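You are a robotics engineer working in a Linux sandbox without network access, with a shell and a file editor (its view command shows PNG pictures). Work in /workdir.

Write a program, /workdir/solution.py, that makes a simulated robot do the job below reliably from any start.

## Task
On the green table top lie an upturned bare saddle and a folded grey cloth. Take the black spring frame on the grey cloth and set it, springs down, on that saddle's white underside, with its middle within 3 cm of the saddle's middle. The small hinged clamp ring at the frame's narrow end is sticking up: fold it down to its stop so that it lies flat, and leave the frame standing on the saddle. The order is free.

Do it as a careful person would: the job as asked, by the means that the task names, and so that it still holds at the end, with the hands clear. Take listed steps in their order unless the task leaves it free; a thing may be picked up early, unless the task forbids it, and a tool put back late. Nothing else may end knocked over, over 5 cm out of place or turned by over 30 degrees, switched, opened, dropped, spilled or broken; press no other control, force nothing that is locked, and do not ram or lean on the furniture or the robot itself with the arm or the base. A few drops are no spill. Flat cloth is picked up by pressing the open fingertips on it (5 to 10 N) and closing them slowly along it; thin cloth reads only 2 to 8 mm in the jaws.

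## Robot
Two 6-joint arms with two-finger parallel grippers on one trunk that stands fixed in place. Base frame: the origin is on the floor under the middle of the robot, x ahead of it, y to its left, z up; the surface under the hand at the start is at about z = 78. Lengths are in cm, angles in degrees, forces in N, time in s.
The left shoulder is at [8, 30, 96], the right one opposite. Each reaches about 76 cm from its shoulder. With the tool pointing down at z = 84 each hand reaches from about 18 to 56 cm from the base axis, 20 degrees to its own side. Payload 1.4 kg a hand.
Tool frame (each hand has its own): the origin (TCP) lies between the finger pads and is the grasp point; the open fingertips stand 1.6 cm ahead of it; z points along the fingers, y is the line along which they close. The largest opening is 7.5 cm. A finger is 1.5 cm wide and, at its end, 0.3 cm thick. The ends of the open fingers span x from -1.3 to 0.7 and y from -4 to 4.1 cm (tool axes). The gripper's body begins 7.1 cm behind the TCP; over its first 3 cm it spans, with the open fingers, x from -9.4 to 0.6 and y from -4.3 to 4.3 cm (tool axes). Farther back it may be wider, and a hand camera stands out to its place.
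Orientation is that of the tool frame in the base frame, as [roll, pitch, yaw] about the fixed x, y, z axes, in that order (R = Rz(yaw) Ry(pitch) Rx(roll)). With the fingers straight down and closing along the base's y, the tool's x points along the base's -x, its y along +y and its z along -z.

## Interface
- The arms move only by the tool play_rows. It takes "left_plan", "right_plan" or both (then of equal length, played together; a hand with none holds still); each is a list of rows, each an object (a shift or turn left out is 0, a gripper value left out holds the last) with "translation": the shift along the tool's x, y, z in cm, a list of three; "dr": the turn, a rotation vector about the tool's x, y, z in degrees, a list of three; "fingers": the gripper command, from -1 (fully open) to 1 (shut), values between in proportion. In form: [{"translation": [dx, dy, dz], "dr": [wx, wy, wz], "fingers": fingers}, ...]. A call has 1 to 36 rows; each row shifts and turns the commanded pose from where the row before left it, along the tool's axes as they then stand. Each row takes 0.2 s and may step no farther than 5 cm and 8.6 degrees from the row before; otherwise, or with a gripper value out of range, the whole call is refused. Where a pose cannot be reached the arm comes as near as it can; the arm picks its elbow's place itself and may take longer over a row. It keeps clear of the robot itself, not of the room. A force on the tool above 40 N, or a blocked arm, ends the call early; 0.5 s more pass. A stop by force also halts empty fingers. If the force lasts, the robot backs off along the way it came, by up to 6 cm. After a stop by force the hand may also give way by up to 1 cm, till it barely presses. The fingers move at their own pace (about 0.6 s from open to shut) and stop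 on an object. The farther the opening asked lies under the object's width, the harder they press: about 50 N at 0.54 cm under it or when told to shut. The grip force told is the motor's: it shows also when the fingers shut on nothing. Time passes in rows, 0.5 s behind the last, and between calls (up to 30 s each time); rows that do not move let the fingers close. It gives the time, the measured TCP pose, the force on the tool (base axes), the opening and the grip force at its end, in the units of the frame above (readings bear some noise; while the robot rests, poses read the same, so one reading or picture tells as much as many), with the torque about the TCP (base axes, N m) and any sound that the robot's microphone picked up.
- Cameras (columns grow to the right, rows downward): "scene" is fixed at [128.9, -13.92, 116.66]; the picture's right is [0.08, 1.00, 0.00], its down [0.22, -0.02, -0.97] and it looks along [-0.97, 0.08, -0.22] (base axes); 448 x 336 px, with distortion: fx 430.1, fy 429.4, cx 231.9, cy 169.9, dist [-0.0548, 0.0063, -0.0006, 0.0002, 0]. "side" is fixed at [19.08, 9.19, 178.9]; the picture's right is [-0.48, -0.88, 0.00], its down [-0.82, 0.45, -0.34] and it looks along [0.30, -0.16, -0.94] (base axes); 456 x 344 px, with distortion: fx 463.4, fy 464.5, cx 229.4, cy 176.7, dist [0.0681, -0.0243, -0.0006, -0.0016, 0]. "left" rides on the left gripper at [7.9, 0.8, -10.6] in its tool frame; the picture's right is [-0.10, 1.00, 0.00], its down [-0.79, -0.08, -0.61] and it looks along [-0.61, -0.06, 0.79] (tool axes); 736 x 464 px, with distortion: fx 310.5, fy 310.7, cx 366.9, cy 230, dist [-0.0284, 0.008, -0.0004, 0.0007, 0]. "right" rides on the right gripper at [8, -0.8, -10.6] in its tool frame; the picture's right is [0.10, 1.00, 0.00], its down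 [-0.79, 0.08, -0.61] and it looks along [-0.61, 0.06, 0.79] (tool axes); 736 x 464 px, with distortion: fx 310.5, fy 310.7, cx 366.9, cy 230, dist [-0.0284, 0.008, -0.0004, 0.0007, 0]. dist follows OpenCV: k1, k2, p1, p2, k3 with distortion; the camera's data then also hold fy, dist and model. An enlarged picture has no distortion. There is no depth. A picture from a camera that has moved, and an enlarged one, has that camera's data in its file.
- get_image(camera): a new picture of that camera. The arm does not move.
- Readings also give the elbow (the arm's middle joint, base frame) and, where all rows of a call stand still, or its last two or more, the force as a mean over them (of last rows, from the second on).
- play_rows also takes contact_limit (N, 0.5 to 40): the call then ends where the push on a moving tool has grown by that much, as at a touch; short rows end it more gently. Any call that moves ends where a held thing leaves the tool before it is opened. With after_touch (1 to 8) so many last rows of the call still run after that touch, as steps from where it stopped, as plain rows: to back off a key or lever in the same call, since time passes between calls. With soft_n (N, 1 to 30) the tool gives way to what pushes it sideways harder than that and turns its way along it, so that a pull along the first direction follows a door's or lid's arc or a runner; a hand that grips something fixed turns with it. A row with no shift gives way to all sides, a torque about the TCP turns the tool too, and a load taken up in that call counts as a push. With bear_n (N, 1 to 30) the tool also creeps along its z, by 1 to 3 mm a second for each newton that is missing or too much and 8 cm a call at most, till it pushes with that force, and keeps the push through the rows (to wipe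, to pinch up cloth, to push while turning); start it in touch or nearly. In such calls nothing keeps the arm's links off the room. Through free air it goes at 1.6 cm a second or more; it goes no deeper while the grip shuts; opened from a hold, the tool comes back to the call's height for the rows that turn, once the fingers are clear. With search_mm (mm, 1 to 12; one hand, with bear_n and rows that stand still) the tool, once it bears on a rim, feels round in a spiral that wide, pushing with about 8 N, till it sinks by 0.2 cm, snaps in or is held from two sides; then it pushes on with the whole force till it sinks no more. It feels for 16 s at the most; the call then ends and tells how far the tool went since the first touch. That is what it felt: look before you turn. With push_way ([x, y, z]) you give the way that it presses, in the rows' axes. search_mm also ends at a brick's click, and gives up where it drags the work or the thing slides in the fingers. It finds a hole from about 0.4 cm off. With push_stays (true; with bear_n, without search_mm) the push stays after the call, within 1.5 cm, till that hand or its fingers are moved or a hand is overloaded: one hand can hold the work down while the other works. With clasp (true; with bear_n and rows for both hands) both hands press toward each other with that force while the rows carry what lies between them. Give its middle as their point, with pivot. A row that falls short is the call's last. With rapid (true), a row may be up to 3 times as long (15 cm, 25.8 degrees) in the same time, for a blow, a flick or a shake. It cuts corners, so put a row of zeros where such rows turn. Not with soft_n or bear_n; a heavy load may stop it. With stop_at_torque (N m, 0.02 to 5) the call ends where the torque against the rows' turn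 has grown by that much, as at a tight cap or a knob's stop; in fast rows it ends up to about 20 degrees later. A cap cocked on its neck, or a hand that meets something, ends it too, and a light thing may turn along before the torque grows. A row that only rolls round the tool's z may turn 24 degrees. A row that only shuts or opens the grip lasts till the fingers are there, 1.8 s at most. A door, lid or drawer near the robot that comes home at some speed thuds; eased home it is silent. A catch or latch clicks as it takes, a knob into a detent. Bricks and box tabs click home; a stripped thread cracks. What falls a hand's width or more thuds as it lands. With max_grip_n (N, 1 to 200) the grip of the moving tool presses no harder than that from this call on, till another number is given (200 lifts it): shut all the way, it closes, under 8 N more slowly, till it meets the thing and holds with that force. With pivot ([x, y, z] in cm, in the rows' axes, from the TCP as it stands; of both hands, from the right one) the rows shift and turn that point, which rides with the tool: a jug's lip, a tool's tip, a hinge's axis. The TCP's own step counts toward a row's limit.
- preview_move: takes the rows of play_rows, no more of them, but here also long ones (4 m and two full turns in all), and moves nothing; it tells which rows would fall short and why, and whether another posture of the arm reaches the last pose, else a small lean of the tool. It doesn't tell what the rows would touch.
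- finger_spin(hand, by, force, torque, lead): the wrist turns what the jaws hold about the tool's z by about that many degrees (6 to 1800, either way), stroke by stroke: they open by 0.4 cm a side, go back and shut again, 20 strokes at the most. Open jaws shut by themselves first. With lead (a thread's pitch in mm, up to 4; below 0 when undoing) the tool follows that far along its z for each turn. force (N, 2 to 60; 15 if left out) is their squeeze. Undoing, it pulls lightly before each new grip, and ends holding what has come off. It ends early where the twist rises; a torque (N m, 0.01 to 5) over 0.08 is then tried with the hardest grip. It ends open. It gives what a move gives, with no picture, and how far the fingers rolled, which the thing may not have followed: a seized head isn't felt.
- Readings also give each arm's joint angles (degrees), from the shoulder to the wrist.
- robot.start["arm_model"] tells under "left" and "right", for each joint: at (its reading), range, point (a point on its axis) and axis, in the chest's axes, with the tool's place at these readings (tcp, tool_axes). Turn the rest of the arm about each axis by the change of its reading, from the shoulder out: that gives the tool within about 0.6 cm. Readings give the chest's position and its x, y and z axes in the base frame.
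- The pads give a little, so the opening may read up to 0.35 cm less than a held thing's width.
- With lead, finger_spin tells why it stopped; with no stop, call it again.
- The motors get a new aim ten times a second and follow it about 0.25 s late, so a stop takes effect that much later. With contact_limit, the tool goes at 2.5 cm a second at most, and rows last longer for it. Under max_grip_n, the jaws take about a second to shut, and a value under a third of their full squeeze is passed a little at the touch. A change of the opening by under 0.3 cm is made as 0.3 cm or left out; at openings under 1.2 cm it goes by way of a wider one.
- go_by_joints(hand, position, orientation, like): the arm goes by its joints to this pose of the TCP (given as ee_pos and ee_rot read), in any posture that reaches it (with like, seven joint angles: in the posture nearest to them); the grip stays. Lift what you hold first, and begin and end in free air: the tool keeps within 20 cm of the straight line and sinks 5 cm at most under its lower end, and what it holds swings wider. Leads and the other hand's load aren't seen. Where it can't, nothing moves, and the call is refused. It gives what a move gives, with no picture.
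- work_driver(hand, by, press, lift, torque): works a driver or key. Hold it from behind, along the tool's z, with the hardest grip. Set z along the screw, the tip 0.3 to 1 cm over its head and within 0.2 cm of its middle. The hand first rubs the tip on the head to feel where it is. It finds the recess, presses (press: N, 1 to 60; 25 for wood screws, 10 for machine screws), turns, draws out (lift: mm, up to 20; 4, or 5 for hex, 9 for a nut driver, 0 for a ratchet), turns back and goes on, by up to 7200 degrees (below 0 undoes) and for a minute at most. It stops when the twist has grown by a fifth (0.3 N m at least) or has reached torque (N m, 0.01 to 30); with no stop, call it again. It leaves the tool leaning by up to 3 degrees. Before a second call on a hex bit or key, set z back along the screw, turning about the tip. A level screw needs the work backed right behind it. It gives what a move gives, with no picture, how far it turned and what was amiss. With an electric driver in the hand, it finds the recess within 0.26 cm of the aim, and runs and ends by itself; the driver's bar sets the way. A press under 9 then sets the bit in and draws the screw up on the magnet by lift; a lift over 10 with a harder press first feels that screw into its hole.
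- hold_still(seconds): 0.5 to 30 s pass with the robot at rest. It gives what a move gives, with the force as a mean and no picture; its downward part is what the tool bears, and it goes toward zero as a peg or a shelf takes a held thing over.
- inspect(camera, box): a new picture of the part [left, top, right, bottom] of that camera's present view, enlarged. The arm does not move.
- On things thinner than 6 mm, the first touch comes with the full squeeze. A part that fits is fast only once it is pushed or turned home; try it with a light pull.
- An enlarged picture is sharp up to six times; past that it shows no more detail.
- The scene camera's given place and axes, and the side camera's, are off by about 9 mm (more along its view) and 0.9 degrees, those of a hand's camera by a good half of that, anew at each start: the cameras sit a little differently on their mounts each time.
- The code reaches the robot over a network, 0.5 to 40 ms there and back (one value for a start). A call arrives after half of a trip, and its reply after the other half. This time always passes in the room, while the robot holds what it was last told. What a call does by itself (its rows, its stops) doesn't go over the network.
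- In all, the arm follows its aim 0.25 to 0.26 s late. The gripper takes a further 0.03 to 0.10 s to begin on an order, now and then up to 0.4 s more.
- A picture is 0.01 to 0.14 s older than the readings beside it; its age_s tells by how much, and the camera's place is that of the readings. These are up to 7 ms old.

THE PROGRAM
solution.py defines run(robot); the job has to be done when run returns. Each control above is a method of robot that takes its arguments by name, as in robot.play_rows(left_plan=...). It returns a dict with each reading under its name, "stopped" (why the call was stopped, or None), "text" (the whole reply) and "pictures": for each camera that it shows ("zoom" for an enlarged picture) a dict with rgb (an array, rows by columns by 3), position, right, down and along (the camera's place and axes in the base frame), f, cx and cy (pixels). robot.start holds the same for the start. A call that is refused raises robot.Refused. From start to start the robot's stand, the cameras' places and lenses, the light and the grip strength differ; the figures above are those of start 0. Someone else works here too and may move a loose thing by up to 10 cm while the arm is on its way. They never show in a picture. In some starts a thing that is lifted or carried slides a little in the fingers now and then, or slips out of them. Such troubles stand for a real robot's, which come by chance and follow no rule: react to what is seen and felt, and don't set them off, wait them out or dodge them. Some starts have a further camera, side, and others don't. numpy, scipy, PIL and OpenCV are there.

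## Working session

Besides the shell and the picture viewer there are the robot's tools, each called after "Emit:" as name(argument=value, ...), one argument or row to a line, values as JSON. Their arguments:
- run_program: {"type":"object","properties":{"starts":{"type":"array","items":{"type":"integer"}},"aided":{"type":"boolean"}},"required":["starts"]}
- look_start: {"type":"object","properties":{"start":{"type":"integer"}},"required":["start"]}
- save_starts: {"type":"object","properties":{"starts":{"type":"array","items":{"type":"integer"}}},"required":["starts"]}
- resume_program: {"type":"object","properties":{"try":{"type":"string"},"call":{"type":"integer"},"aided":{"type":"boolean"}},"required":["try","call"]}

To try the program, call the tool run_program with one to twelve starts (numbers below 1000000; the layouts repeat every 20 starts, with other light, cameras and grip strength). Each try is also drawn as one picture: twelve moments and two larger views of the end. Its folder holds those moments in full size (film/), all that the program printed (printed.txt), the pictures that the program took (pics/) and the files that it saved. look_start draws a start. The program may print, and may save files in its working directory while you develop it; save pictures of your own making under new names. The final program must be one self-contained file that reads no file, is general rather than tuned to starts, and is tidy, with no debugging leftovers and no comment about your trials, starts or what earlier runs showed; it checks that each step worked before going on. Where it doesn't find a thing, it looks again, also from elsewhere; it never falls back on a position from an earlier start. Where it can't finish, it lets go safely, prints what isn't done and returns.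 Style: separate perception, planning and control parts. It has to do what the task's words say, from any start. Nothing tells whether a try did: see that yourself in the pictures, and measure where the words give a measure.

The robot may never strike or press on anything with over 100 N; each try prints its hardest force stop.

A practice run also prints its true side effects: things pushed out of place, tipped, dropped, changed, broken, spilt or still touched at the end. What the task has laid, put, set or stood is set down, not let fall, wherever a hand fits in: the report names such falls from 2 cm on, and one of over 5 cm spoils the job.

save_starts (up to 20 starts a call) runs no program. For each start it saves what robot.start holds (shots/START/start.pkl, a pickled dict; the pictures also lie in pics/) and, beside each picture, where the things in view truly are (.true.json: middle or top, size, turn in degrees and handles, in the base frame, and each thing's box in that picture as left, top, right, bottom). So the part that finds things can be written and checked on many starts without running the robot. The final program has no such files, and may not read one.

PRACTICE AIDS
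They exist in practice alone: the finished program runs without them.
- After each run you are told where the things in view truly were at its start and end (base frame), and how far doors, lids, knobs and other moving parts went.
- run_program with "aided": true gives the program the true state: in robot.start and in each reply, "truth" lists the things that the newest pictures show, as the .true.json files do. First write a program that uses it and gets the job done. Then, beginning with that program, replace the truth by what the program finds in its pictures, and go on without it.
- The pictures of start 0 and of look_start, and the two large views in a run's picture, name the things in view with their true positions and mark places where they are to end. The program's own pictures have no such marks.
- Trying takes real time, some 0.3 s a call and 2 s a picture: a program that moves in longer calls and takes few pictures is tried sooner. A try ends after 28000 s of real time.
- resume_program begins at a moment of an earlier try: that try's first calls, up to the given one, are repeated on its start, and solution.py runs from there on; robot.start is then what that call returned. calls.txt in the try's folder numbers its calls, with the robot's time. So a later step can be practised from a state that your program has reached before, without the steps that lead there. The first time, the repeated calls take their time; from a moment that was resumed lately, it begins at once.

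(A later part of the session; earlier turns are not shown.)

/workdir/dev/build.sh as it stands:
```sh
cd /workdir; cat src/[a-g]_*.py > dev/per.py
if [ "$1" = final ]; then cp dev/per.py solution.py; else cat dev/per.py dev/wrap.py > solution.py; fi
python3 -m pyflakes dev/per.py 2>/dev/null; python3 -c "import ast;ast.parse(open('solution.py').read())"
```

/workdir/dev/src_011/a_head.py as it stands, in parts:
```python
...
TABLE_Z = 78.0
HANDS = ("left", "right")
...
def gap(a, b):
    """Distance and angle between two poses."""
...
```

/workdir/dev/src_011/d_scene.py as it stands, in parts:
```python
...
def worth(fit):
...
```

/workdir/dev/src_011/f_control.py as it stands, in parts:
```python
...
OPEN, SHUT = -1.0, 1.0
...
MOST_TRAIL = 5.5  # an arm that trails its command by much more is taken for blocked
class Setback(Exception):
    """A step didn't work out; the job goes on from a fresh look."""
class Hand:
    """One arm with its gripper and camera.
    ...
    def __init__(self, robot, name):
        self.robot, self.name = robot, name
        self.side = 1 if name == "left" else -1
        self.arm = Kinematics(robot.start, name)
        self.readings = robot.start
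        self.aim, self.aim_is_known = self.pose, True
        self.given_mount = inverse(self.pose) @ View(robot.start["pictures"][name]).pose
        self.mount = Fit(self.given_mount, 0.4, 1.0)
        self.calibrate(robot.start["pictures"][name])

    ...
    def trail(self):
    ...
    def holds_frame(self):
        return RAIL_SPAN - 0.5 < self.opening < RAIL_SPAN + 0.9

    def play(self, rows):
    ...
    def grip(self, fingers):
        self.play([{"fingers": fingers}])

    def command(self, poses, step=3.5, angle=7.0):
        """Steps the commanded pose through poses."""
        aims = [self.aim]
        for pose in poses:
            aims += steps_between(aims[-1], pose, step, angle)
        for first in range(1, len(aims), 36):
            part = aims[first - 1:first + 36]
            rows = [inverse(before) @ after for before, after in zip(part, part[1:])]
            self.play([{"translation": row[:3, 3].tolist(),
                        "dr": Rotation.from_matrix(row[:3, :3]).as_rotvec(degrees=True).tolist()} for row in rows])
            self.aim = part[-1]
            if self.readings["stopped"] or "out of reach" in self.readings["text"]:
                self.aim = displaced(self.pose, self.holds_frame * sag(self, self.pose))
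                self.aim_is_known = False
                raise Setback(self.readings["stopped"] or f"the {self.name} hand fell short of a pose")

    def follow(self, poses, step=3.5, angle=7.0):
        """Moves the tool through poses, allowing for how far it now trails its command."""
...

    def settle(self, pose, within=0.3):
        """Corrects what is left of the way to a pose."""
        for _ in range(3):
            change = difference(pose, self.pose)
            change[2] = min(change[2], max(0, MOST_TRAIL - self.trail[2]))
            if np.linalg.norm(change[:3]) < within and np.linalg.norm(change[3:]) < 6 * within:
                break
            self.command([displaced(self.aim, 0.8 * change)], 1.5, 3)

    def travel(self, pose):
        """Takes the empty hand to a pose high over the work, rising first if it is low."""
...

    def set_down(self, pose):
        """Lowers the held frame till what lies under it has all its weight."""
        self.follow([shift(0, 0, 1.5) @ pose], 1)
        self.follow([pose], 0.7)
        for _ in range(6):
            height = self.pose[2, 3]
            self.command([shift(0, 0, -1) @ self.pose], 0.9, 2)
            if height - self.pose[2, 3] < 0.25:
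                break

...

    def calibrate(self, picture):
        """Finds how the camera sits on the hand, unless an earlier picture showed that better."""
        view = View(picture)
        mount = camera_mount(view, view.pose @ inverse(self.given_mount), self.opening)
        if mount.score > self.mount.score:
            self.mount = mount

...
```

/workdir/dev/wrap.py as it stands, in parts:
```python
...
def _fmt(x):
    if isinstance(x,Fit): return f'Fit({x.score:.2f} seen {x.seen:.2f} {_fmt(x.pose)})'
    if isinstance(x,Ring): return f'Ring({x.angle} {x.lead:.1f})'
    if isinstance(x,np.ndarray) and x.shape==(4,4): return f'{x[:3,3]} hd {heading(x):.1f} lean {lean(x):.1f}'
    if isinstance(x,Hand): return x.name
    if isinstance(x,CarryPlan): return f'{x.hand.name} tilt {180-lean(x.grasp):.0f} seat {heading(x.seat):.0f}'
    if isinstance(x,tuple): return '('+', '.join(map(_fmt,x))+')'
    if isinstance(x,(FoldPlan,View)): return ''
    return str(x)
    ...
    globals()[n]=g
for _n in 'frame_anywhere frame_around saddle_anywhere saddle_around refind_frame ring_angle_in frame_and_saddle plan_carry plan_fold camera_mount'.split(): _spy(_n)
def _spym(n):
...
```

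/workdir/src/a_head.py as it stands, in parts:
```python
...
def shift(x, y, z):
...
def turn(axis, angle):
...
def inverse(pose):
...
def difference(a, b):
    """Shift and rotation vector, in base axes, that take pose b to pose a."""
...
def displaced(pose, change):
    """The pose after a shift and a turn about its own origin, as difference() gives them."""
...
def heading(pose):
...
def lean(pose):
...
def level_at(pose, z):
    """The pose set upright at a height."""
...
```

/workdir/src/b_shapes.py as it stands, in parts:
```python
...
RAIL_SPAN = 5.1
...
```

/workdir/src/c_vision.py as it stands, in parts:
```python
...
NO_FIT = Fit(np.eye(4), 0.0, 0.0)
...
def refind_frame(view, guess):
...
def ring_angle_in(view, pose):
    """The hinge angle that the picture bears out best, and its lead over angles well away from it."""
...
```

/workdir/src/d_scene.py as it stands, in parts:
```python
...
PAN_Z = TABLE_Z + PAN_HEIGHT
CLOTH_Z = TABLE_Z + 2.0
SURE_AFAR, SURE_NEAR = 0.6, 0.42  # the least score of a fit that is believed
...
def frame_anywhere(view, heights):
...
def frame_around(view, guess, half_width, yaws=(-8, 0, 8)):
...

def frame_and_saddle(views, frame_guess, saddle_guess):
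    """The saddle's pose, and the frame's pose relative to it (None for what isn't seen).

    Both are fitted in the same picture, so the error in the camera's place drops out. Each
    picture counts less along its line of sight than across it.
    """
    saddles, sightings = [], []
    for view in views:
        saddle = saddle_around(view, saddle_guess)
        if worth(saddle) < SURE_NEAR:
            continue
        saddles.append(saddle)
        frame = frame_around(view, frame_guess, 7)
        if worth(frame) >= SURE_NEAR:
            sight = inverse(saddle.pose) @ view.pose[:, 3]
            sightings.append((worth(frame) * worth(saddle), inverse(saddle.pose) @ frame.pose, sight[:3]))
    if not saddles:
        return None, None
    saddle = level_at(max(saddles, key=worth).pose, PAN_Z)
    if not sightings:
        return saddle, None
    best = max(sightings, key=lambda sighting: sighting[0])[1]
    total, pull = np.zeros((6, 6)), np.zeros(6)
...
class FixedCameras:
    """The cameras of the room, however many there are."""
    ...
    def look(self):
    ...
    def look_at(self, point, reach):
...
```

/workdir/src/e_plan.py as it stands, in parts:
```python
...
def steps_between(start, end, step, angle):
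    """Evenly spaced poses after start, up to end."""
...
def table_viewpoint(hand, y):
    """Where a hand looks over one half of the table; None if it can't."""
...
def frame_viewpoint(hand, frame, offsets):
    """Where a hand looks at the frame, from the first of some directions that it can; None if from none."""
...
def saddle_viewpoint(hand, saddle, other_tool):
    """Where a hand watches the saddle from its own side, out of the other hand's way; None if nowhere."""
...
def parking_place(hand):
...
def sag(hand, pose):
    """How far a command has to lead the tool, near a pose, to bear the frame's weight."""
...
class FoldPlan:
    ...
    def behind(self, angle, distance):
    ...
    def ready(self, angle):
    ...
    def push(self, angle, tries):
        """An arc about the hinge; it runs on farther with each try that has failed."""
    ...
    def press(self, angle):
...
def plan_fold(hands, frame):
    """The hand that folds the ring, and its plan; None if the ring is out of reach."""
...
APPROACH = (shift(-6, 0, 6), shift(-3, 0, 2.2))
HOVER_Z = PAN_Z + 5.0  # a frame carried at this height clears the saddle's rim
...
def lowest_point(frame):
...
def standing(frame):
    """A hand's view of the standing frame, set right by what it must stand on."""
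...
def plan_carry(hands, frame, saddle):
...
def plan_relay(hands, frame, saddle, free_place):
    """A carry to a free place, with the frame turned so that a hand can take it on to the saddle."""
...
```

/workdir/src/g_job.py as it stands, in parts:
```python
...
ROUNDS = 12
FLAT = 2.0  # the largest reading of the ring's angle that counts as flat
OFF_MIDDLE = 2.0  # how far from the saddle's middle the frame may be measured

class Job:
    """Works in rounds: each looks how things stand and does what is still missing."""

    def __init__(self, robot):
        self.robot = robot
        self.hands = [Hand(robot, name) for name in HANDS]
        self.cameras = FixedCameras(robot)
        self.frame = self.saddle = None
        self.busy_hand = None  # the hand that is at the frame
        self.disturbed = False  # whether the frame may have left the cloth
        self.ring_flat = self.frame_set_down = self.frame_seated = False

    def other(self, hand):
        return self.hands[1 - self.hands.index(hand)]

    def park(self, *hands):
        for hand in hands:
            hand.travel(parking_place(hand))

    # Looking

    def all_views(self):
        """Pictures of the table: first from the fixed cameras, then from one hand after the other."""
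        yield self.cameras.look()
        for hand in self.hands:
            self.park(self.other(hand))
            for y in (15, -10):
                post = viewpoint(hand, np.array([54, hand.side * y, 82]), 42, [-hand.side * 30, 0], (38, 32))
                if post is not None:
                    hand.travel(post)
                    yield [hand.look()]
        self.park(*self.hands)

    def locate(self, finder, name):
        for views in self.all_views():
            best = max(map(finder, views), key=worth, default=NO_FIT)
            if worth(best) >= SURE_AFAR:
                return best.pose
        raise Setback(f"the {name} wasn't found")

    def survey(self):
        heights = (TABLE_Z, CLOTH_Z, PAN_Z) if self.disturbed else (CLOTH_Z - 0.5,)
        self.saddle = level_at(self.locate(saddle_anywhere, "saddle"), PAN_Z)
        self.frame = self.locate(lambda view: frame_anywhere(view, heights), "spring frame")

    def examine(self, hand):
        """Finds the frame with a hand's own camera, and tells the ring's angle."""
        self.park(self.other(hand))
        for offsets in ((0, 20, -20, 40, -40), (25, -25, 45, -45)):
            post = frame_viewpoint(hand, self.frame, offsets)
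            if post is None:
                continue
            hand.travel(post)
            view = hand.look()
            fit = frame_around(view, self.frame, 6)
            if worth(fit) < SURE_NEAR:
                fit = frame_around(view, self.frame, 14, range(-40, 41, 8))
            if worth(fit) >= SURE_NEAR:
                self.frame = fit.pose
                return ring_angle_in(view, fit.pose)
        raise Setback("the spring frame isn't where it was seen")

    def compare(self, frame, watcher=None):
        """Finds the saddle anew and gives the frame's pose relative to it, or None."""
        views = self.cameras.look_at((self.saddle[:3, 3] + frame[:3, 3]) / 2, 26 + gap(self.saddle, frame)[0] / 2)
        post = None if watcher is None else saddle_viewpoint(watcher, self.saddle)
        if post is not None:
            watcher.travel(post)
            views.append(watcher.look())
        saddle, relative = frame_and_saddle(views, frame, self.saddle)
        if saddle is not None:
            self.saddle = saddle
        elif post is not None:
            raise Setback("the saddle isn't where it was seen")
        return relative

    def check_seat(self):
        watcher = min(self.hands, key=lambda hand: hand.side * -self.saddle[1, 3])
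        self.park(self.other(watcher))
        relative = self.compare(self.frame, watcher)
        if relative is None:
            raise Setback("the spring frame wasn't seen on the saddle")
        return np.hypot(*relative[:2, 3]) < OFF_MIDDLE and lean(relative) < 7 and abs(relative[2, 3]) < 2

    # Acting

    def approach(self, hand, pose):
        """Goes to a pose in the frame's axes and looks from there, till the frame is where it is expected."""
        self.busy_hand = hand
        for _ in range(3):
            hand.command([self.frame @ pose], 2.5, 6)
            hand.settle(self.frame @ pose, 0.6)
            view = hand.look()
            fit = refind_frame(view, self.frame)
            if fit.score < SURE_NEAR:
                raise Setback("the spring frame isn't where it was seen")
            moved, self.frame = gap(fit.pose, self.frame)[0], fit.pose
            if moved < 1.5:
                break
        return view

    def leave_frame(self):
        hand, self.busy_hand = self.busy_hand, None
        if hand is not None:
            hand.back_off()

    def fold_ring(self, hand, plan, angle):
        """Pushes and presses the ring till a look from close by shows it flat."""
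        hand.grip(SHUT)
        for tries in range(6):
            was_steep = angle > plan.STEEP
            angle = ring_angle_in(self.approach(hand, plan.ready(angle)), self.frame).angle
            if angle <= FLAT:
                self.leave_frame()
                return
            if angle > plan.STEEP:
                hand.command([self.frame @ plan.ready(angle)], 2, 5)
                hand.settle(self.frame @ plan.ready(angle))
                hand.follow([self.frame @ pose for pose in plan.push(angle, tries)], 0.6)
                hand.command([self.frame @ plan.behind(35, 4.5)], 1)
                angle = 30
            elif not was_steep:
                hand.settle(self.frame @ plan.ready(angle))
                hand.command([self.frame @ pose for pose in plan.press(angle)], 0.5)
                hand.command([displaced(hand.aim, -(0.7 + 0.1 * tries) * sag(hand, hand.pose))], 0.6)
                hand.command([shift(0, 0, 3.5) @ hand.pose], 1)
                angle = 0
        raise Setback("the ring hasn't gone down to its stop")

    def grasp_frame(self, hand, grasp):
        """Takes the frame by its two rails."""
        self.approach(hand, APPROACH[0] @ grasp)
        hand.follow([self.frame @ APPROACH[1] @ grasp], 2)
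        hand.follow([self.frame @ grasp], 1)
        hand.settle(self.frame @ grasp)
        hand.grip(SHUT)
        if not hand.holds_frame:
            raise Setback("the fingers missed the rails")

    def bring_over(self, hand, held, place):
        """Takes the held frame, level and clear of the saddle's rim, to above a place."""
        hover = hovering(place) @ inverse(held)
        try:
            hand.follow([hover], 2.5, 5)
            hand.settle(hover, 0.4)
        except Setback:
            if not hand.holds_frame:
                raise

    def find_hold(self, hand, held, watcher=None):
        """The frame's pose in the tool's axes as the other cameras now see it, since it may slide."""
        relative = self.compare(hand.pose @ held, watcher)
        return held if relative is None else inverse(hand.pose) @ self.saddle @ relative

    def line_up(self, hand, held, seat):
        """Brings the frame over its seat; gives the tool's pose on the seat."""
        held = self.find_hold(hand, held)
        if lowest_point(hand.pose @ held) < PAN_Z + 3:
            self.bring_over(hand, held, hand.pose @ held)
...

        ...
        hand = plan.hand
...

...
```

```bash
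cd /workdir && python3 - <<'E'
def sub(f,a,b,n=1):
    s=open(f).read(); assert s.count(a)==n,(f,a,s.count(a)); open(f,'w').write(s.replace(a,b))
f='src/f_control.py'
sub(f,'''        self.aim, self.aim_is_known = self.pose, True
        self.given_mount''','''        self.aim, self.aim_is_known = self.pose, True
        self.fingers = OPEN
        self.given_mount''')
sub(f,'''        return RAIL_SPAN - 0.5 < self.opening < RAIL_SPAN + 0.9
''','''        return self.fingers == SHUT and self.opening > 1
''')
sub(f,'''        self.play([{"fingers": fingers}])
''','''        self.play([{"fingers": fingers}])
        self.fingers = fingers
''')
sub(f,'''        """Steps the commanded pose through poses."""
        aims = [self.aim]
        for pose in poses:
            aims += steps_between(aims[-1], pose, step, angle)
''','''        """Steps the commanded pose through poses; a load is then given time to come to rest."""
        aims = [self.aim]
        for pose in poses:
            aims += steps_between(aims[-1], pose, step, angle)
        if self.holds_frame:
            aims += 3 * aims[-1:]
''')
sub(f,'''    def settle(self, pose, within=0.3):
        """Corrects what is left of the way to a pose."""
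        for _ in range(3):
            change = difference(pose, self.pose)
            change[2] = min(change[2], max(0, MOST_TRAIL - self.trail[2]))
            if np.linalg.norm(change[:3]) < within and np.linalg.norm(change[3:]) < 6 * within:
                break
            self.command([displaced(self.aim, 0.8 * change)], 1.5, 3)
''','''    def settle(self, pose, within=0.3):
        """Corrects what is left of the way to a pose; a loaded arm is slowed, as it tends to overshoot."""
        pace = 0.3 if self.holds_frame else 1.5
        for _ in range(3):
            change = difference(pose, self.pose)
            change[2] = min(change[2], max(0, MOST_TRAIL - self.trail[2]))
            if np.linalg.norm(change[:3]) < within and np.linalg.norm(change[3:]) < 6 * within:
                break
            self.command([displaced(self.aim, 0.8 * change)], pace, 2 * pace)
''')
s=open(f).read()
a=s.index('    def set_down('); b=s.index('    def calibrate(')
s=s[:a]+'''    def lower(self):
        """Lowers the held frame till what lies under it has all its weight."""
        for _ in range(8):
            height = self.pose[2, 3]
            self.command([shift(0, 0, -1) @ self.pose], 0.7, 2)
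            if height - self.pose[2, 3] < 0.25:
                return
        raise Setback("the spring frame hasn't come to stand on anything")

    def back_off(self):
        """Lets go and draws the hand out of the frame, up and back; shut fingers open only when clear."""
        if self.holds_frame:
            self.grip(OPEN)
        ahead = self.pose[:2, 2] / max(np.linalg.norm(self.pose[:2, 2]), 0.3)
        self.command([shift(*(-back * ahead), up) @ self.pose for back, up in ((0.7, 3), (5, 7))], 1.5)
        if self.fingers == SHUT:
            self.grip(OPEN)

'''+s[b:]
open(f,'w').write(s)

f='src/d_scene.py'
sub(f,'def frame_and_saddle(views, frame_guess, saddle_guess):','def frame_and_saddle(views, frame_guesses, saddle_guess):')
sub(f,'''        frame = frame_around(view, frame_guess, 7)
        if worth(frame) >= SURE_NEAR:
            sight''','''        fits = (frame_around(view, guess, 7) for guess in frame_guesses)
        frame = next((fit for fit in fits if worth(fit) >= SURE_NEAR), None)
        if frame is not None:
            sight''')

f='src/g_job.py'
s=open(f).read()
a=s.index('class Job:'); 
s=s[:a]+'''class Job:
    """Works in rounds: each looks how things stand and does what is still missing."""

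    def __init__(self, robot):
        self.robot = robot
        self.hands = [Hand(robot, name) for name in HANDS]
        self.cameras = FixedCameras(robot)
        self.frame = self.saddle = None
        self.cloth = None  # the frame's pose before it was first lifted
        self.busy_hand = None  # the hand that is at the frame
        self.ring_flat = self.frame_set_down = self.frame_seated = False

    def other(self, hand):
        return self.hands[1 - self.hands.index(hand)]

    def park(self, *hands):
        for hand in hands:
            hand.travel(parking_place(hand))

    # Looking

    def all_views(self):
        """Pictures of the table: first from the fixed cameras, then from one hand after the other."""
        yield self.cameras.look()
        for hand in self.hands:
            self.park(self.other(hand))
            for y in (15, -10):
                post = table_viewpoint(hand, hand.side * y)
                if post is not None:
                    hand.travel(post)
                    yield [hand.look()]
        self.park(*self.hands)

    def locate(self, finder, name):
        for views in self.all_views():
            best = max(map(finder, views), key=worth, default=NO_FIT)
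            if worth(best) >= SURE_AFAR:
                return best.pose
        raise Setback(f"the {name} wasn't found")

    def survey(self):
        heights = (CLOTH_Z - 0.5,) if self.cloth is None else (TABLE_Z, CLOTH_Z, PAN_Z)
        self.saddle = level_at(self.locate(saddle_anywhere, "saddle"), PAN_Z)
        self.frame = self.locate(lambda view: frame_anywhere(view, heights), "spring frame")

    def examine(self, hand):
        """Finds the frame with a hand's own camera, and tells the ring's angle."""
        self.park(self.other(hand))
        for offsets in ((0, 20, -20, 40, -40), (25, -25, 45, -45)):
            post = frame_viewpoint(hand, self.frame, offsets)
            if post is None:
                continue
            hand.travel(post)
            view = hand.look()
            fit = frame_around(view, self.frame, 6)
            if worth(fit) < SURE_NEAR:
                fit = frame_around(view, self.frame, 14, range(-40, 41, 8))
            if worth(fit) >= SURE_NEAR:
                self.frame = fit.pose
                return ring_angle_in(view, fit.pose)
        raise Setback("the spring frame isn't where it was seen")

    def watch_saddle(self, hand):
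        """A hand's picture of the saddle, as a list; empty where the other hand is in its way."""
        post = saddle_viewpoint(hand, self.saddle, self.other(hand).pose)
        if post is not None:
            with suppress(Setback):
                hand.travel(post)
                return [hand.look()]
        self.park(hand)
        return []

    def compare(self, guesses, hand_views=()):
        """Finds the saddle anew and gives the frame's pose relative to it, or None."""
        middle, reach = (self.saddle[:3, 3] + guesses[0][:3, 3]) / 2, 26 + gap(self.saddle, guesses[0])[0] / 2
        saddle, relative = frame_and_saddle([*self.cameras.look_at(middle, reach), *hand_views], guesses, self.saddle)
        if saddle is not None:
            self.saddle = saddle
        elif hand_views:
            raise Setback("the saddle isn't where it was seen")
        return relative

    def find_hold(self, hand, held, hand_views=()):
        """The frame's pose in the tool's axes as the other cameras now see it, since it may slide."""
        relative = self.compare([hand.pose @ turn("y", swing) @ held for swing in (0, 18, -18)], hand_views)
        return held if relative is None else inverse(hand.pose) @ self.saddle @ relative

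    def check_seat(self):
        watcher = max(self.hands, key=lambda hand: hand.side * self.saddle[1, 3])
        self.park(self.other(watcher))
        relative = self.compare([self.frame], self.watch_saddle(watcher))
        if relative is None:
            raise Setback("the spring frame wasn't seen on the saddle")
        return np.hypot(*relative[:2, 3]) < OFF_MIDDLE and lean(relative) < 7 and abs(relative[2, 3]) < 2

    # Acting

    def approach(self, hand, pose):
        """Goes to a pose in the frame's axes and looks from there, till the frame is where it is expected."""
        self.busy_hand = hand
        for _ in range(3):
            hand.command([self.frame @ pose], 2.5, 6)
            hand.settle(self.frame @ pose, 0.6)
            view = hand.look()
            fit = refind_frame(view, self.frame)
            if fit.score < SURE_NEAR:
                raise Setback("the spring frame isn't where it was seen")
            moved, self.frame = gap(fit.pose, self.frame)[0], fit.pose
            if moved < 1.5:
                break
        return view

    def leave_frame(self):
        """Takes the hand off the frame; one that holds it lets go only once it stands."""
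        hand = self.busy_hand
        if hand is not None:
            if hand.holds_frame:
                hand.lower()
            self.busy_hand = None
            hand.back_off()

    def fold_ring(self, hand, plan, angle):
        """Pushes and presses the ring till a look from close by shows it flat."""
        hand.grip(SHUT)
        for tries in range(6):
            was_steep = angle > plan.STEEP
            angle = ring_angle_in(self.approach(hand, plan.ready(angle)), self.frame).angle
            if angle <= FLAT:
                self.leave_frame()
                return
            if angle > plan.STEEP:
                hand.command([self.frame @ plan.ready(angle)], 2, 5)
                hand.settle(self.frame @ plan.ready(angle))
                hand.follow([self.frame @ pose for pose in plan.push(angle, tries)], 0.6)
                hand.command([self.frame @ plan.behind(35, 4.5)], 1)
                angle = 30
            elif not was_steep:
                hand.settle(self.frame @ plan.ready(angle))
                hand.command([self.frame @ pose for pose in plan.press(angle)], 0.5)
                hand.command([displaced(hand.aim, -(0.7 + 0.1 * tries) * sag(hand, hand.pose))], 0.6)
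                hand.command([shift(0, 0, 3.5) @ hand.pose], 1)
                angle = 0
        raise Setback("the ring hasn't gone down to its stop")

    def pick_up(self, hand, grasp):
        """Takes the frame by its two rails and lifts it; gives its pose in the tool's axes."""
        self.examine(hand)
        self.approach(hand, APPROACH[0] @ grasp)
        hand.follow([self.frame @ APPROACH[1] @ grasp], 2)
        hand.follow([self.frame @ grasp], 1)
        hand.settle(self.frame @ grasp)
        hand.grip(SHUT)
        if not -0.5 < hand.opening - RAIL_SPAN < 0.9:
            hand.grip(OPEN)
            raise Setback("the fingers missed the rails")
        self.frame = standing(self.frame)
        if self.cloth is None:
            self.cloth = self.frame
        self.ring_flat = self.frame_set_down = False
        held = inverse(hand.pose) @ self.frame
        lifted = level_at(self.frame, HOVER_Z) @ inverse(held)
        hand.command([displaced(pose, sag(hand, pose)) for pose in (hand.pose, lifted)], 1.8, 3.5)
        return held

    def bring_over(self, hand, held, place):
        """Takes the held frame, level and clear of the saddle's rim, as nearly over a place as it goes."""
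        hover = level_at(place, HOVER_Z) @ inverse(held)
        try:
            distance = gap(hover, hand.pose)[0]
            hand.follow([hover], np.clip(distance / 8, 0.3, 2.5), np.clip(distance, 1, 5))
            hand.settle(hover, 0.7)
        except Setback:
            if not hand.holds_frame:
                raise

    def line_up(self, hand, held, seat):
        """Brings the frame over its seat on the saddle; gives its pose in the tool's axes."""
        held = self.find_hold(hand, held)
        if lowest_point(hand.pose @ held) < PAN_Z + 2:
            self.bring_over(hand, held, hand.pose @ held)
        for tries in range(5):
            self.bring_over(hand, held, self.saddle @ seat)
            held = self.find_hold(hand, held, self.watch_saddle(self.other(hand)))
            miss = difference(self.saddle @ seat, hand.pose @ held)
            if np.linalg.norm(miss[:2]) < 1 + 0.2 * tries and np.linalg.norm(miss[3:]) < 5 + tries:
                return held
        raise Setback("the spring frame couldn't be brought over the saddle")

    def set_down(self, hand, held, place):
        tool = place @ inverse(held)
        hand.follow([shift(0, 0, 1.5) @ tool], 0.7)
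        hand.follow([tool], 0.5)
        if not hand.holds_frame:
            raise Setback("the spring frame has left the fingers")
        self.leave_frame()
        self.frame = place

    def carry_to_saddle(self, plan):
        """Stands the frame on the saddle, or puts it back if it can't be lined up there."""
        hand, seat = plan.hand, inverse(self.saddle) @ plan.place
        held = self.pick_up(hand, plan.grasp)
        try:
            held = self.line_up(hand, held, seat)
        except Setback:
            if hand.holds_frame:
                self.park(self.other(hand))
                self.bring_over(hand, held, self.frame)
                self.set_down(hand, held, self.frame)
            raise
        self.set_down(hand, held, self.saddle @ seat)
        self.frame_set_down = True

    def bring_into_reach(self):
        """Stands the frame on the cloth in such a way that one hand can take it on to the saddle."""
        cloth = level_at(self.frame if self.cloth is None else self.cloth, CLOTH_Z)
        plan = plan_relay(self.hands, self.frame, self.saddle, cloth)
        if plan is None:
            raise Setback("the spring frame or the saddle is out of reach")
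        held = self.pick_up(plan.hand, plan.grasp)
        self.bring_over(plan.hand, held, plan.place)
        self.set_down(plan.hand, held, plan.place)

    def advance(self):
        """One round."""
        self.ring_flat = self.frame_seated = False
        self.leave_frame()
        if self.frame is None:
            self.survey()
        folding = plan_fold(self.hands, self.frame)
        if folding is None:
            raise Setback("the ring is out of reach")
        ring = self.examine(folding[0])
        if ring.angle > FLAT or ring.lead < 0.8:
            self.fold_ring(*folding, ring.angle if ring.lead >= 0.8 and ring.angle < 25 else 80)
        self.ring_flat = True
        self.frame_seated = self.frame_set_down and self.check_seat()
        if not self.frame_seated:
            plan = plan_carry(self.hands, self.frame, self.saddle)
            if plan is None:
                self.bring_into_reach()
            else:
                self.carry_to_saddle(plan)

    def withdraw(self):
        """Gets both hands clear of the work, the idle one first, as far as they will go."""
        for hand in sorted(self.hands, key=lambda hand: hand is self.busy_hand):
            with suppress(Setback, self.robot.Refused):
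                if hand is self.busy_hand:
                    self.leave_frame()
                self.park(hand)

    def work(self):
        for _ in range(ROUNDS):
            try:
                self.advance()
            except (Setback, self.robot.Refused) as setback:
                print(f"Looking again: {setback}")
                self.frame = None
                self.withdraw()
            if self.ring_flat and self.frame_seated:
                break
        self.withdraw()


def run(robot):
    job = Job(robot)
    job.work()
    if not job.ring_flat:
        print("Not done: the clamp ring wasn't seen to lie flat.")
    if not job.frame_seated:
        print("Not done: the spring frame wasn't seen to stand in the middle of the saddle.")
'''
open(f,'w').write(s)
f='dev/wrap.py'
sub(f,"seat {heading(x.seat):.0f}","place hd {heading(x.place):.0f}")
sub(f,"plan_carry plan_fold","plan_carry plan_relay plan_fold")
E
cat dev/sum.py; sh dev/build.sh
```

```text
import sys,glob,re
for d in sorted(glob.glob(f'/workdir/runs/{sys.argv[1]}_*')):
    t=open(d+'/log.txt').read(); o=[]
    for l in t.split('\n'):
        m=re.search(r'Ring\((\S+) (\S+)\)',l)
        if m: o.append(f'r{float(m[1]):g}/{m[2]}')
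        m=re.search(r'TRUE seat p (\S+)',l)
        if m: o.append(f'T{m[1]}')
        if l.startswith('SETBACK work') or l.startswith('SETBACK advance') or l.startswith('SETBACK survey'): o.append('['+re.sub(r'stopped in row|the commanded.*|.left hand.','',l[16:])+']')
        if l=='GRASP_FRAME': o.append('PICK')
        m=re.search(r'frame_and_saddle: .*, (\[.*)\) \[',l)
        if m: o.append('rel('+','.join(f'{float(x):.1f}' for x in re.findall(r'-?[0-9]+\.[0-9]*',m[1]))+')')
        if 'frame_and_saddle' in l and 'None' in l: o.append('relNone')
        if 'Traceback' in l: o.append('CRASH')
    print(d.split('/')[-1],' '.join(o))
```

Emit:
run_program(
  starts=[14,18,19,25,16,10,26,27],
  aided=true,
)

```text
start 14: the program ran to its end; ended at 125 s after 87 calls; force stops 0; side effects: none; picture: runs/014_start14/film.png
truly, at the start (base frame, cm): spring frame middle [56.9, 13.0, 84.3], turned -90.0 degrees; bicycle saddle middle [55.9, -17.6, 82.4], turned -111.0 degrees; seat post clamp middle [58.6, 13.0, 89.3], turned to 80.0 degrees (shut 0.0, open 100.0); flange nut middle [51.0, -31.6, 78.3], turned -50.0 degrees; flange nut middle [55.1, -36.6, 78.3], turned -21.0 degrees; flange nut middle [57.0, -33.7, 78.3], turned -67.0 degrees; flange nut middle [57.2, -35.0, 78.3], turned -44.0 degrees; flange nut middle [58.9, -32.0, 78.3], turned -90.0 degrees; folded cleaning cloth middle [57.0, 13.0, 79.0], turned -90.0 degrees; torn bag of nuts middle [72.2, -38.7, 79.4]
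truly, at the end (base frame, cm): spring frame middle [55.0, -17.6, 90.1], turned -136.0 degrees; bicycle saddle middle [55.9, -17.6, 82.4], turned -111.0 degrees; seat post clamp middle [57.2, -20.0, 93.2], turned to -0.0 degrees (shut 0.0, open 100.0); flange nut middle [51.0, -31.6, 78.3], turned -50.0 degrees; flange nut middle [55.1, -36.6, 78.3], turned -21.0 degrees; flange nut middle [57.0, -33.7, 78.3], turned -67.0 degrees; flange nut middle [57.2, -35.0, 78.3], turned -44.0 degrees; flange nut middle [58.9, -32.0, 78.3], turned -90.0 degrees; folded cleaning cloth middle [56.9, 13.0, 79.0], turned -90.0 degrees; torn bag of nuts middle [72.2, -38.7, 79.4]
truly, parts that move: seat post clamp turns from 0 (shut) to 100 (open) degrees: 80 at the start, -0 to 80 on the way, -0 at the end; seat post clamp turns from 0 (shut) to 100 (open) degrees: 25.9 at the start, -0 to 25.9 on the way, -0 at the end; seat post clamp turns from 0 (shut) to 100 (open) degrees: -0 at the start, -0 to -0 on the way, -0 at the end; seat post clamp turns from 0 (shut) to 100 (open) degrees: -0 at the start, -0 to -0 on the way, -0 at the end; seat post clamp turns from 0 (shut) to 100 (open) degrees: -0 at the start, -0 to -0 on the way, -0 at the end
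Looking again: stopped in row 9 (left hand): the held thing left the tool; the commanded pose is now the measured one

start 18: the program ran to its end; ended at 88 s after 61 calls; force stops 0; side effects: none; picture: runs/014_start18/film.png
truly, at the start (base frame, cm): spring frame middle [56.9, 13.0, 84.3], turned -90.0 degrees; bicycle saddle middle [55.9, -17.6, 82.4], turned -111.0 degrees; seat post clamp middle [58.6, 13.0, 89.3], turned to 80.0 degrees (shut 0.0, open 100.0); flange nut middle [51.0, -31.6, 78.3], turned -50.0 degrees; flange nut middle [55.1, -36.6, 78.3], turned -21.0 degrees; flange nut middle [57.0, -33.7, 78.3], turned -67.0 degrees; flange nut middle [57.2, -35.0, 78.3], turned -44.0 degrees; flange nut middle [58.9, -32.0, 78.3], turned -90.0 degrees; folded cleaning cloth middle [57.0, 13.0, 79.0], turned -90.0 degrees; torn bag of nuts middle [72.2, -38.7, 79.4]
truly, at the end (base frame, cm): spring frame middle [55.8, -17.9, 90.1], turned -135.0 degrees; bicycle saddle middle [55.9, -17.6, 82.4], turned -111.0 degrees; seat post clamp middle [58.1, -20.3, 93.2], turned to -0.0 degrees (shut 0.0, open 100.0); flange nut middle [51.0, -31.6, 78.3], turned -50.0 degrees; flange nut middle [55.1, -36.6, 78.3], turned -21.0 degrees; flange nut middle [57.0, -33.7, 78.3], turned -67.0 degrees; flange nut middle [57.2, -35.0, 78.3], turned -44.0 degrees; flange nut middle [58.9, -32.0, 78.3], turned -90.0 degrees; folded cleaning cloth middle [57.0, 13.1, 79.0], turned -90.0 degrees; torn bag of nuts middle [72.2, -38.7, 79.4]; bottle cap middle [59.3, -71.6, 81.0], turned -53.0 degrees
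truly, parts that move: seat post clamp turns from 0 (shut) to 100 (open) degrees: 80 at the start, -0 to 80 on the way, -0 at the end; seat post clamp turns from 0 (shut) to 100 (open) degrees: 33.2 at the start, -0 to 33.2 on the way, -0 at the end; seat post clamp turns from 0 (shut) to 100 (open) degrees: -0 at the start, -0 to -0 on the way, -0 at the end; seat post clamp turns from 0 (shut) to 100 (open) degrees: -0 at the start, -0 to -0 on the way, -0 at the end; seat post clamp turns from 0 (shut) to 100 (open) degrees: -0 at the start, -0 to -0 on the way, -0 at the end

start 19: the program ran to its end; ended at 135 s after 92 calls; force stops 0; side effects: none; picture: runs/014_start19/film.png
truly, at the start (base frame, cm): spring frame middle [56.9, 13.0, 84.3], turned -90.0 degrees; bicycle saddle middle [55.9, -17.6, 82.4], turned -111.0 degrees; seat post clamp middle [58.6, 13.0, 89.3], turned to 80.0 degrees (shut 0.0, open 100.0); flange nut middle [51.0, -31.6, 78.3], turned -50.0 degrees; flange nut middle [55.1, -36.6, 78.3], turned -21.0 degrees; flange nut middle [57.0, -33.7, 78.3], turned -67.0 degrees; flange nut middle [57.2, -35.0, 78.3], turned -44.0 degrees; flange nut middle [58.9, -32.0, 78.3], turned -90.0 degrees; folded cleaning cloth middle [57.0, 13.0, 79.0], turned -90.0 degrees; torn bag of nuts middle [72.2, -38.7, 79.4]
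truly, at the end (base frame, cm): spring frame middle [55.7, -17.9, 90.1], turned -137.0 degrees; bicycle saddle middle [55.9, -17.6, 82.4], turned -111.0 degrees; seat post clamp middle [57.9, -20.3, 93.2], turned to -0.0 degrees (shut 0.0, open 100.0); flange nut middle [51.0, -31.6, 78.3], turned -50.0 degrees; flange nut middle [55.1, -36.6, 78.3], turned -21.0 degrees; flange nut middle [57.0, -33.7, 78.3], turned -67.0 degrees; flange nut middle [57.2, -35.0, 78.3], turned -44.0 degrees; flange nut middle [58.9, -32.0, 78.3], turned -90.0 degrees; folded cleaning cloth middle [57.0, 13.0, 79.0], turned -90.0 degrees; torn bag of nuts middle [72.2, -38.7, 79.4]; bottle cap middle [59.3, -71.6, 81.0], turned -53.0 degrees
truly, parts that move: seat post clamp turns from 0 (shut) to 100 (open) degrees: 80 at the start, -0 to 80 on the way, -0 at the end; seat post clamp turns from 0 (shut) to 100 (open) degrees: 23.1 at the start, -0 to 23.1 on the way, -0 at the end; seat post clamp turns from 0 (shut) to 100 (open) degrees: -0 at the start, -0 to -0 on the way, -0 at the end; seat post clamp turns from 0 (shut) to 100 (open) degrees: -0 at the start, -0 to -0 on the way, -0 at the end; seat post clamp turns from 0 (shut) to 100 (open) degrees: -0 at the start, -0 to -0 on the way, -0 at the end
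Looking again: stopped in row 6 (left hand): the arm was blocked; the commanded pose is now the measured one

start 25: the program ran to its end; ended at 95 s after 65 calls; force stops 0; side effects: none; picture: runs/014_start25/film.png
truly, at the start (base frame, cm): spring frame middle [56.9, 13.0, 84.3], turned -90.0 degrees; bicycle saddle middle [55.9, -17.6, 82.4], turned -111.0 degrees; seat post clamp middle [58.6, 13.0, 89.3], turned to 80.0 degrees (shut 0.0, open 100.0); flange nut middle [51.0, -31.6, 78.3], turned -50.0 degrees; flange nut middle [55.1, -36.6, 78.3], turned -21.0 degrees; flange nut middle [57.0, -33.7, 78.3], turned -67.0 degrees; flange nut middle [57.2, -35.0, 78.3], turned -44.0 degrees; flange nut middle [58.9, -32.0, 78.3], turned -90.0 degrees; folded cleaning cloth middle [57.0, 13.0, 79.0], turned -90.0 degrees; torn bag of nuts middle [72.2, -38.7, 79.4]
truly, at the end (base frame, cm): spring frame middle [55.0, -17.3, 90.1], turned -135.0 degrees; bicycle saddle middle [55.9, -17.6, 82.4], turned -111.0 degrees; seat post clamp middle [57.3, -19.6, 93.2], turned to -0.0 degrees (shut 0.0, open 100.0); flange nut middle [51.0, -31.6, 78.3], turned -50.0 degrees; flange nut middle [55.1, -36.6, 78.3], turned -21.0 degrees; flange nut middle [57.0, -33.7, 78.3], turned -67.0 degrees; flange nut middle [57.2, -35.0, 78.3], turned -44.0 degrees; flange nut middle [58.9, -32.0, 78.3], turned -90.0 degrees; folded cleaning cloth middle [57.0, 13.0, 79.0], turned -90.0 degrees; torn bag of nuts middle [72.2, -38.7, 79.4]; bottle cap middle [59.3, -71.6, 81.0], turned -53.0 degrees
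truly, parts that move: seat post clamp turns from 0 (shut) to 100 (open) degrees: 80 at the start, -0 to 80 on the way, -0 at the end; seat post clamp turns from 0 (shut) to 100 (open) degrees: 28.1 at the start, -0 to 28.1 on the way, -0 at the end; seat post clamp turns from 0 (shut) to 100 (open) degrees: -0 at the start, -0 to -0 on the way, -0 at the end; seat post clamp turns from 0 (shut) to 100 (open) degrees: -0 at the start, -0 to -0 on the way, -0 at the end; seat post clamp turns from 0 (shut) to 100 (open) degrees: -0 at the start, -0 to -0 on the way, -0 at the end

start 16: the program ran to its end; ended at 89 s after 63 calls; force stops 0; side effects: none; picture: runs/014_start16/film.png
truly, at the start (base frame, cm): spring frame middle [56.9, 13.0, 84.3], turned -90.0 degrees; bicycle saddle middle [55.9, -17.6, 82.4], turned -111.0 degrees; seat post clamp middle [58.6, 13.0, 89.3], turned to 80.0 degrees (shut 0.0, open 100.0); flange nut middle [51.0, -31.6, 78.3], turned -50.0 degrees; flange nut middle [55.1, -36.6, 78.3], turned -21.0 degrees; flange nut middle [57.0, -33.7, 78.3], turned -67.0 degrees; flange nut middle [57.2, -35.0, 78.3], turned -44.0 degrees; flange nut middle [58.9, -32.0, 78.3], turned -90.0 degrees; folded cleaning cloth middle [57.0, 13.0, 79.0], turned -90.0 degrees; torn bag of nuts middle [72.2, -38.7, 79.4]
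truly, at the end (base frame, cm): spring frame middle [55.1, -17.5, 90.1], turned -136.0 degrees; bicycle saddle middle [55.9, -17.6, 82.4], turned -111.0 degrees; seat post clamp middle [57.4, -19.8, 93.2], turned to -0.0 degrees (shut 0.0, open 100.0); flange nut middle [51.0, -31.6, 78.3], turned -50.0 degrees; flange nut middle [55.1, -36.6, 78.3], turned -21.0 degrees; flange nut middle [57.0, -33.7, 78.3], turned -67.0 degrees; flange nut middle [57.2, -35.0, 78.3], turned -44.0 degrees; flange nut middle [58.9, -32.0, 78.3], turned -90.0 degrees; folded cleaning cloth middle [57.0, 13.0, 79.0], turned -90.0 degrees; torn bag of nuts middle [72.2, -38.7, 79.4]
truly, parts that move: seat post clamp turns from 0 (shut) to 100 (open) degrees: 80 at the start, -0 to 80 on the way, -0 at the end; seat post clamp turns from 0 (shut) to 100 (open) degrees: 19 at the start, -0 to 19 on the way, -0 at the end; seat post clamp turns from 0 (shut) to 100 (open) degrees: -0 at the start, -0 to -0 on the way, -0 at the end; seat post clamp turns from 0 (shut) to 100 (open) degrees: -0 at the start, -0 to -0 on the way, -0 at the end; seat post clamp turns from 0 (shut) to 100 (open) degrees: -0 at the start, -0 to -0 on the way, -0 at the end

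start 10: the program ran to its end; ended at 138 s after 98 calls; force stops 0; side effects: none; picture: runs/014_start10/film.png
truly, at the start (base frame, cm): spring frame middle [56.9, 18.0, 84.3], turned -90.0 degrees; bicycle saddle middle [55.9, -12.6, 82.4], turned -111.0 degrees; seat post clamp middle [58.6, 18.0, 89.3], turned to 80.0 degrees (shut 0.0, open 100.0); flange nut middle [51.0, -26.6, 78.3], turned -50.0 degrees; flange nut middle [55.1, -31.6, 78.3], turned -21.0 degrees; flange nut middle [57.0, -28.7, 78.3], turned -67.0 degrees; flange nut middle [57.2, -30.0, 78.3], turned -44.0 degrees; flange nut middle [58.9, -27.0, 78.3], turned -90.0 degrees; folded cleaning cloth middle [57.0, 18.0, 79.0], turned -90.0 degrees; torn bag of nuts middle [72.2, -33.7, 79.4]; water bottle middle [67.9, -60.0, 81.0], turned -53.0 degrees; bottle cap middle [59.3, -66.6, 81.0], turned -53.0 degrees
truly, at the end (base frame, cm): spring frame middle [55.1, -12.3, 90.1], turned -135.0 degrees; bicycle saddle middle [55.9, -12.6, 82.4], turned -111.0 degrees; seat post clamp middle [57.5, -14.6, 93.2], turned to -0.0 degrees (shut 0.0, open 100.0); flange nut middle [51.0, -26.6, 78.3], turned -50.0 degrees; flange nut middle [55.1, -31.6, 78.3], turned -21.0 degrees; flange nut middle [57.2, -30.0, 78.3], turned -44.0 degrees; flange nut middle [57.0, -28.7, 78.3], turned -67.0 degrees; flange nut middle [58.9, -27.0, 78.3], turned -90.0 degrees; folded cleaning cloth middle [57.5, 17.9, 79.0], turned -93.0 degrees; bottle cap middle [59.3, -66.6, 81.0], turned -53.0 degrees; torn bag of nuts middle [72.2, -33.7, 79.4]; water bottle middle [67.9, -60.0, 81.0], turned -53.0 degrees
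truly, parts that move: seat post clamp turns from 0 (shut) to 100 (open) degrees: 80 at the start, -0 to 80 on the way, -0 at the end; seat post clamp turns from 0 (shut) to 100 (open) degrees: 19.2 at the start, -0 to 19.2 on the way, -0 at the end; seat post clamp turns from 0 (shut) to 100 (open) degrees: -0 at the start, -0 to -0 on the way, -0 at the end; seat post clamp turns from 0 (shut) to 100 (open) degrees: -0 at the start, -0 to -0 on the way, -0 at the end; seat post clamp turns from 0 (shut) to 100 (open) degrees: -0 at the start, -0 to -0 on the way, -0 at the end
Looking again: stopped in row 11 (left hand): the held thing left the tool; the commanded pose is now the measured one
Looking again: stopped in row 8 (left hand): the held thing left the tool; the commanded pose is now the measured one

start 26: the program ran to its end; ended at 217 s after 141 calls; force stops 0; side effects: none; picture: runs/014_start26/film.png
truly, at the start (base frame, cm): spring frame middle [51.9, 13.0, 84.3], turned -90.0 degrees; bicycle saddle middle [50.9, -17.6, 82.4], turned -111.0 degrees; seat post clamp middle [53.6, 13.0, 89.3], turned to 80.0 degrees (shut 0.0, open 100.0); flange nut middle [46.0, -31.6, 78.3], turned -50.0 degrees; flange nut middle [50.1, -36.6, 78.3], turned -21.0 degrees; flange nut middle [52.0, -33.7, 78.3], turned -67.0 degrees; flange nut middle [52.2, -35.0, 78.3], turned -44.0 degrees; flange nut middle [53.9, -32.0, 78.3], turned -90.0 degrees; folded cleaning cloth middle [52.0, 13.0, 79.0], turned -90.0 degrees; torn bag of nuts middle [67.2, -38.7, 79.4]; water bottle middle [62.9, -65.0, 81.0], turned -53.0 degrees
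truly, at the end (base frame, cm): spring frame middle [51.6, -18.1, 90.1], turned -135.0 degrees; bicycle saddle middle [50.9, -17.6, 82.4], turned -111.0 degrees; seat post clamp middle [53.9, -20.4, 93.2], turned to -0.0 degrees (shut 0.0, open 100.0); flange nut middle [46.0, -31.6, 78.3], turned -50.0 degrees; flange nut middle [50.1, -36.6, 78.3], turned -21.0 degrees; flange nut middle [52.2, -35.0, 78.3], turned -44.0 degrees; flange nut middle [52.0, -33.7, 78.3], turned -67.0 degrees; flange nut middle [53.9, -32.0, 78.3], turned -90.0 degrees; folded cleaning cloth middle [52.0, 13.0, 79.0], turned -90.0 degrees; torn bag of nuts middle [67.2, -38.7, 79.4]; bottle cap middle [54.3, -71.6, 81.0], turned -53.0 degrees; water bottle middle [62.9, -65.0, 81.0], turned -53.0 degrees
truly, parts that move: seat post clamp turns from 0 (shut) to 100 (open) degrees: 80 at the start, 0 to 80 on the way, -0 at the end; seat post clamp turns from 0 (shut) to 100 (open) degrees: 27.7 at the start, -0 to 27.7 on the way, -0 at the end; seat post clamp turns from 0 (shut) to 100 (open) degrees: -0 at the start, -0 to -0 on the way, -0 at the end; seat post clamp turns from 0 (shut) to 100 (open) degrees: -0 at the start, -0 to -0 on the way, -0 at the end; seat post clamp turns from 0 (shut) to 100 (open) degrees: 0 at the start, 0 to 0 on the way, 0 at the end
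Looking again: the spring frame couldn't be brought over the saddle

start 27: the program ran to its end; ended at 85 s after 60 calls; force stops 0; side effects: none; picture: runs/014_start27/film.png
truly, at the start (base frame, cm): spring frame middle [56.9, 18.0, 84.3], turned -90.0 degrees; bicycle saddle middle [55.9, -12.6, 82.4], turned -111.0 degrees; seat post clamp middle [58.6, 18.0, 89.3], turned to 80.0 degrees (shut 0.0, open 100.0); flange nut middle [51.0, -26.6, 78.3], turned -50.0 degrees; flange nut middle [55.1, -31.6, 78.3], turned -21.0 degrees; flange nut middle [57.0, -28.7, 78.3], turned -67.0 degrees; flange nut middle [57.2, -30.0, 78.3], turned -44.0 degrees; flange nut middle [58.9, -27.0, 78.3], turned -90.0 degrees; folded cleaning cloth middle [57.0, 18.0, 79.0], turned -90.0 degrees; torn bag of nuts middle [72.2, -33.7, 79.4]; water bottle middle [67.9, -60.0, 81.0], turned -53.0 degrees; bottle cap middle [59.3, -66.6, 81.0], turned -53.0 degrees
truly, at the end (base frame, cm): spring frame middle [55.4, -12.6, 90.1], turned -135.0 degrees; bicycle saddle middle [55.9, -12.6, 82.4], turned -111.0 degrees; seat post clamp middle [57.8, -14.9, 93.2], turned to -0.0 degrees (shut 0.0, open 100.0); flange nut middle [51.0, -26.6, 78.3], turned -50.0 degrees; flange nut middle [55.1, -31.6, 78.3], turned -21.0 degrees; flange nut middle [57.2, -30.0, 78.3], turned -44.0 degrees; flange nut middle [57.0, -28.7, 78.3], turned -67.0 degrees; flange nut middle [58.9, -27.0, 78.3], turned -90.0 degrees; folded cleaning cloth middle [57.0, 18.0, 79.0], turned -90.0 degrees; bottle cap middle [59.3, -66.6, 81.0], turned -53.0 degrees; torn bag of nuts middle [72.2, -33.7, 79.4]; water bottle middle [67.9, -60.0, 81.0], turned -53.0 degrees
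truly, parts that move: seat post clamp turns from 0 (shut) to 100 (open) degrees: 80 at the start, -0 to 80 on the way, -0 at the end; seat post clamp turns from 0 (shut) to 100 (open) degrees: 33.1 at the start, -0 to 33.1 on the way, -0 at the end; seat post clamp turns from 0 (shut) to 100 (open) degrees: -0 at the start, -0 to -0 on the way, -0 at the end; seat post clamp turns from 0 (shut) to 100 (open) degrees: -0 at the start, -0 to -0 on the way, -0 at the end; seat post clamp turns from 0 (shut) to 100 (open) degrees: -0 at the start, -0 to -0 on the way, -0 at the end
```

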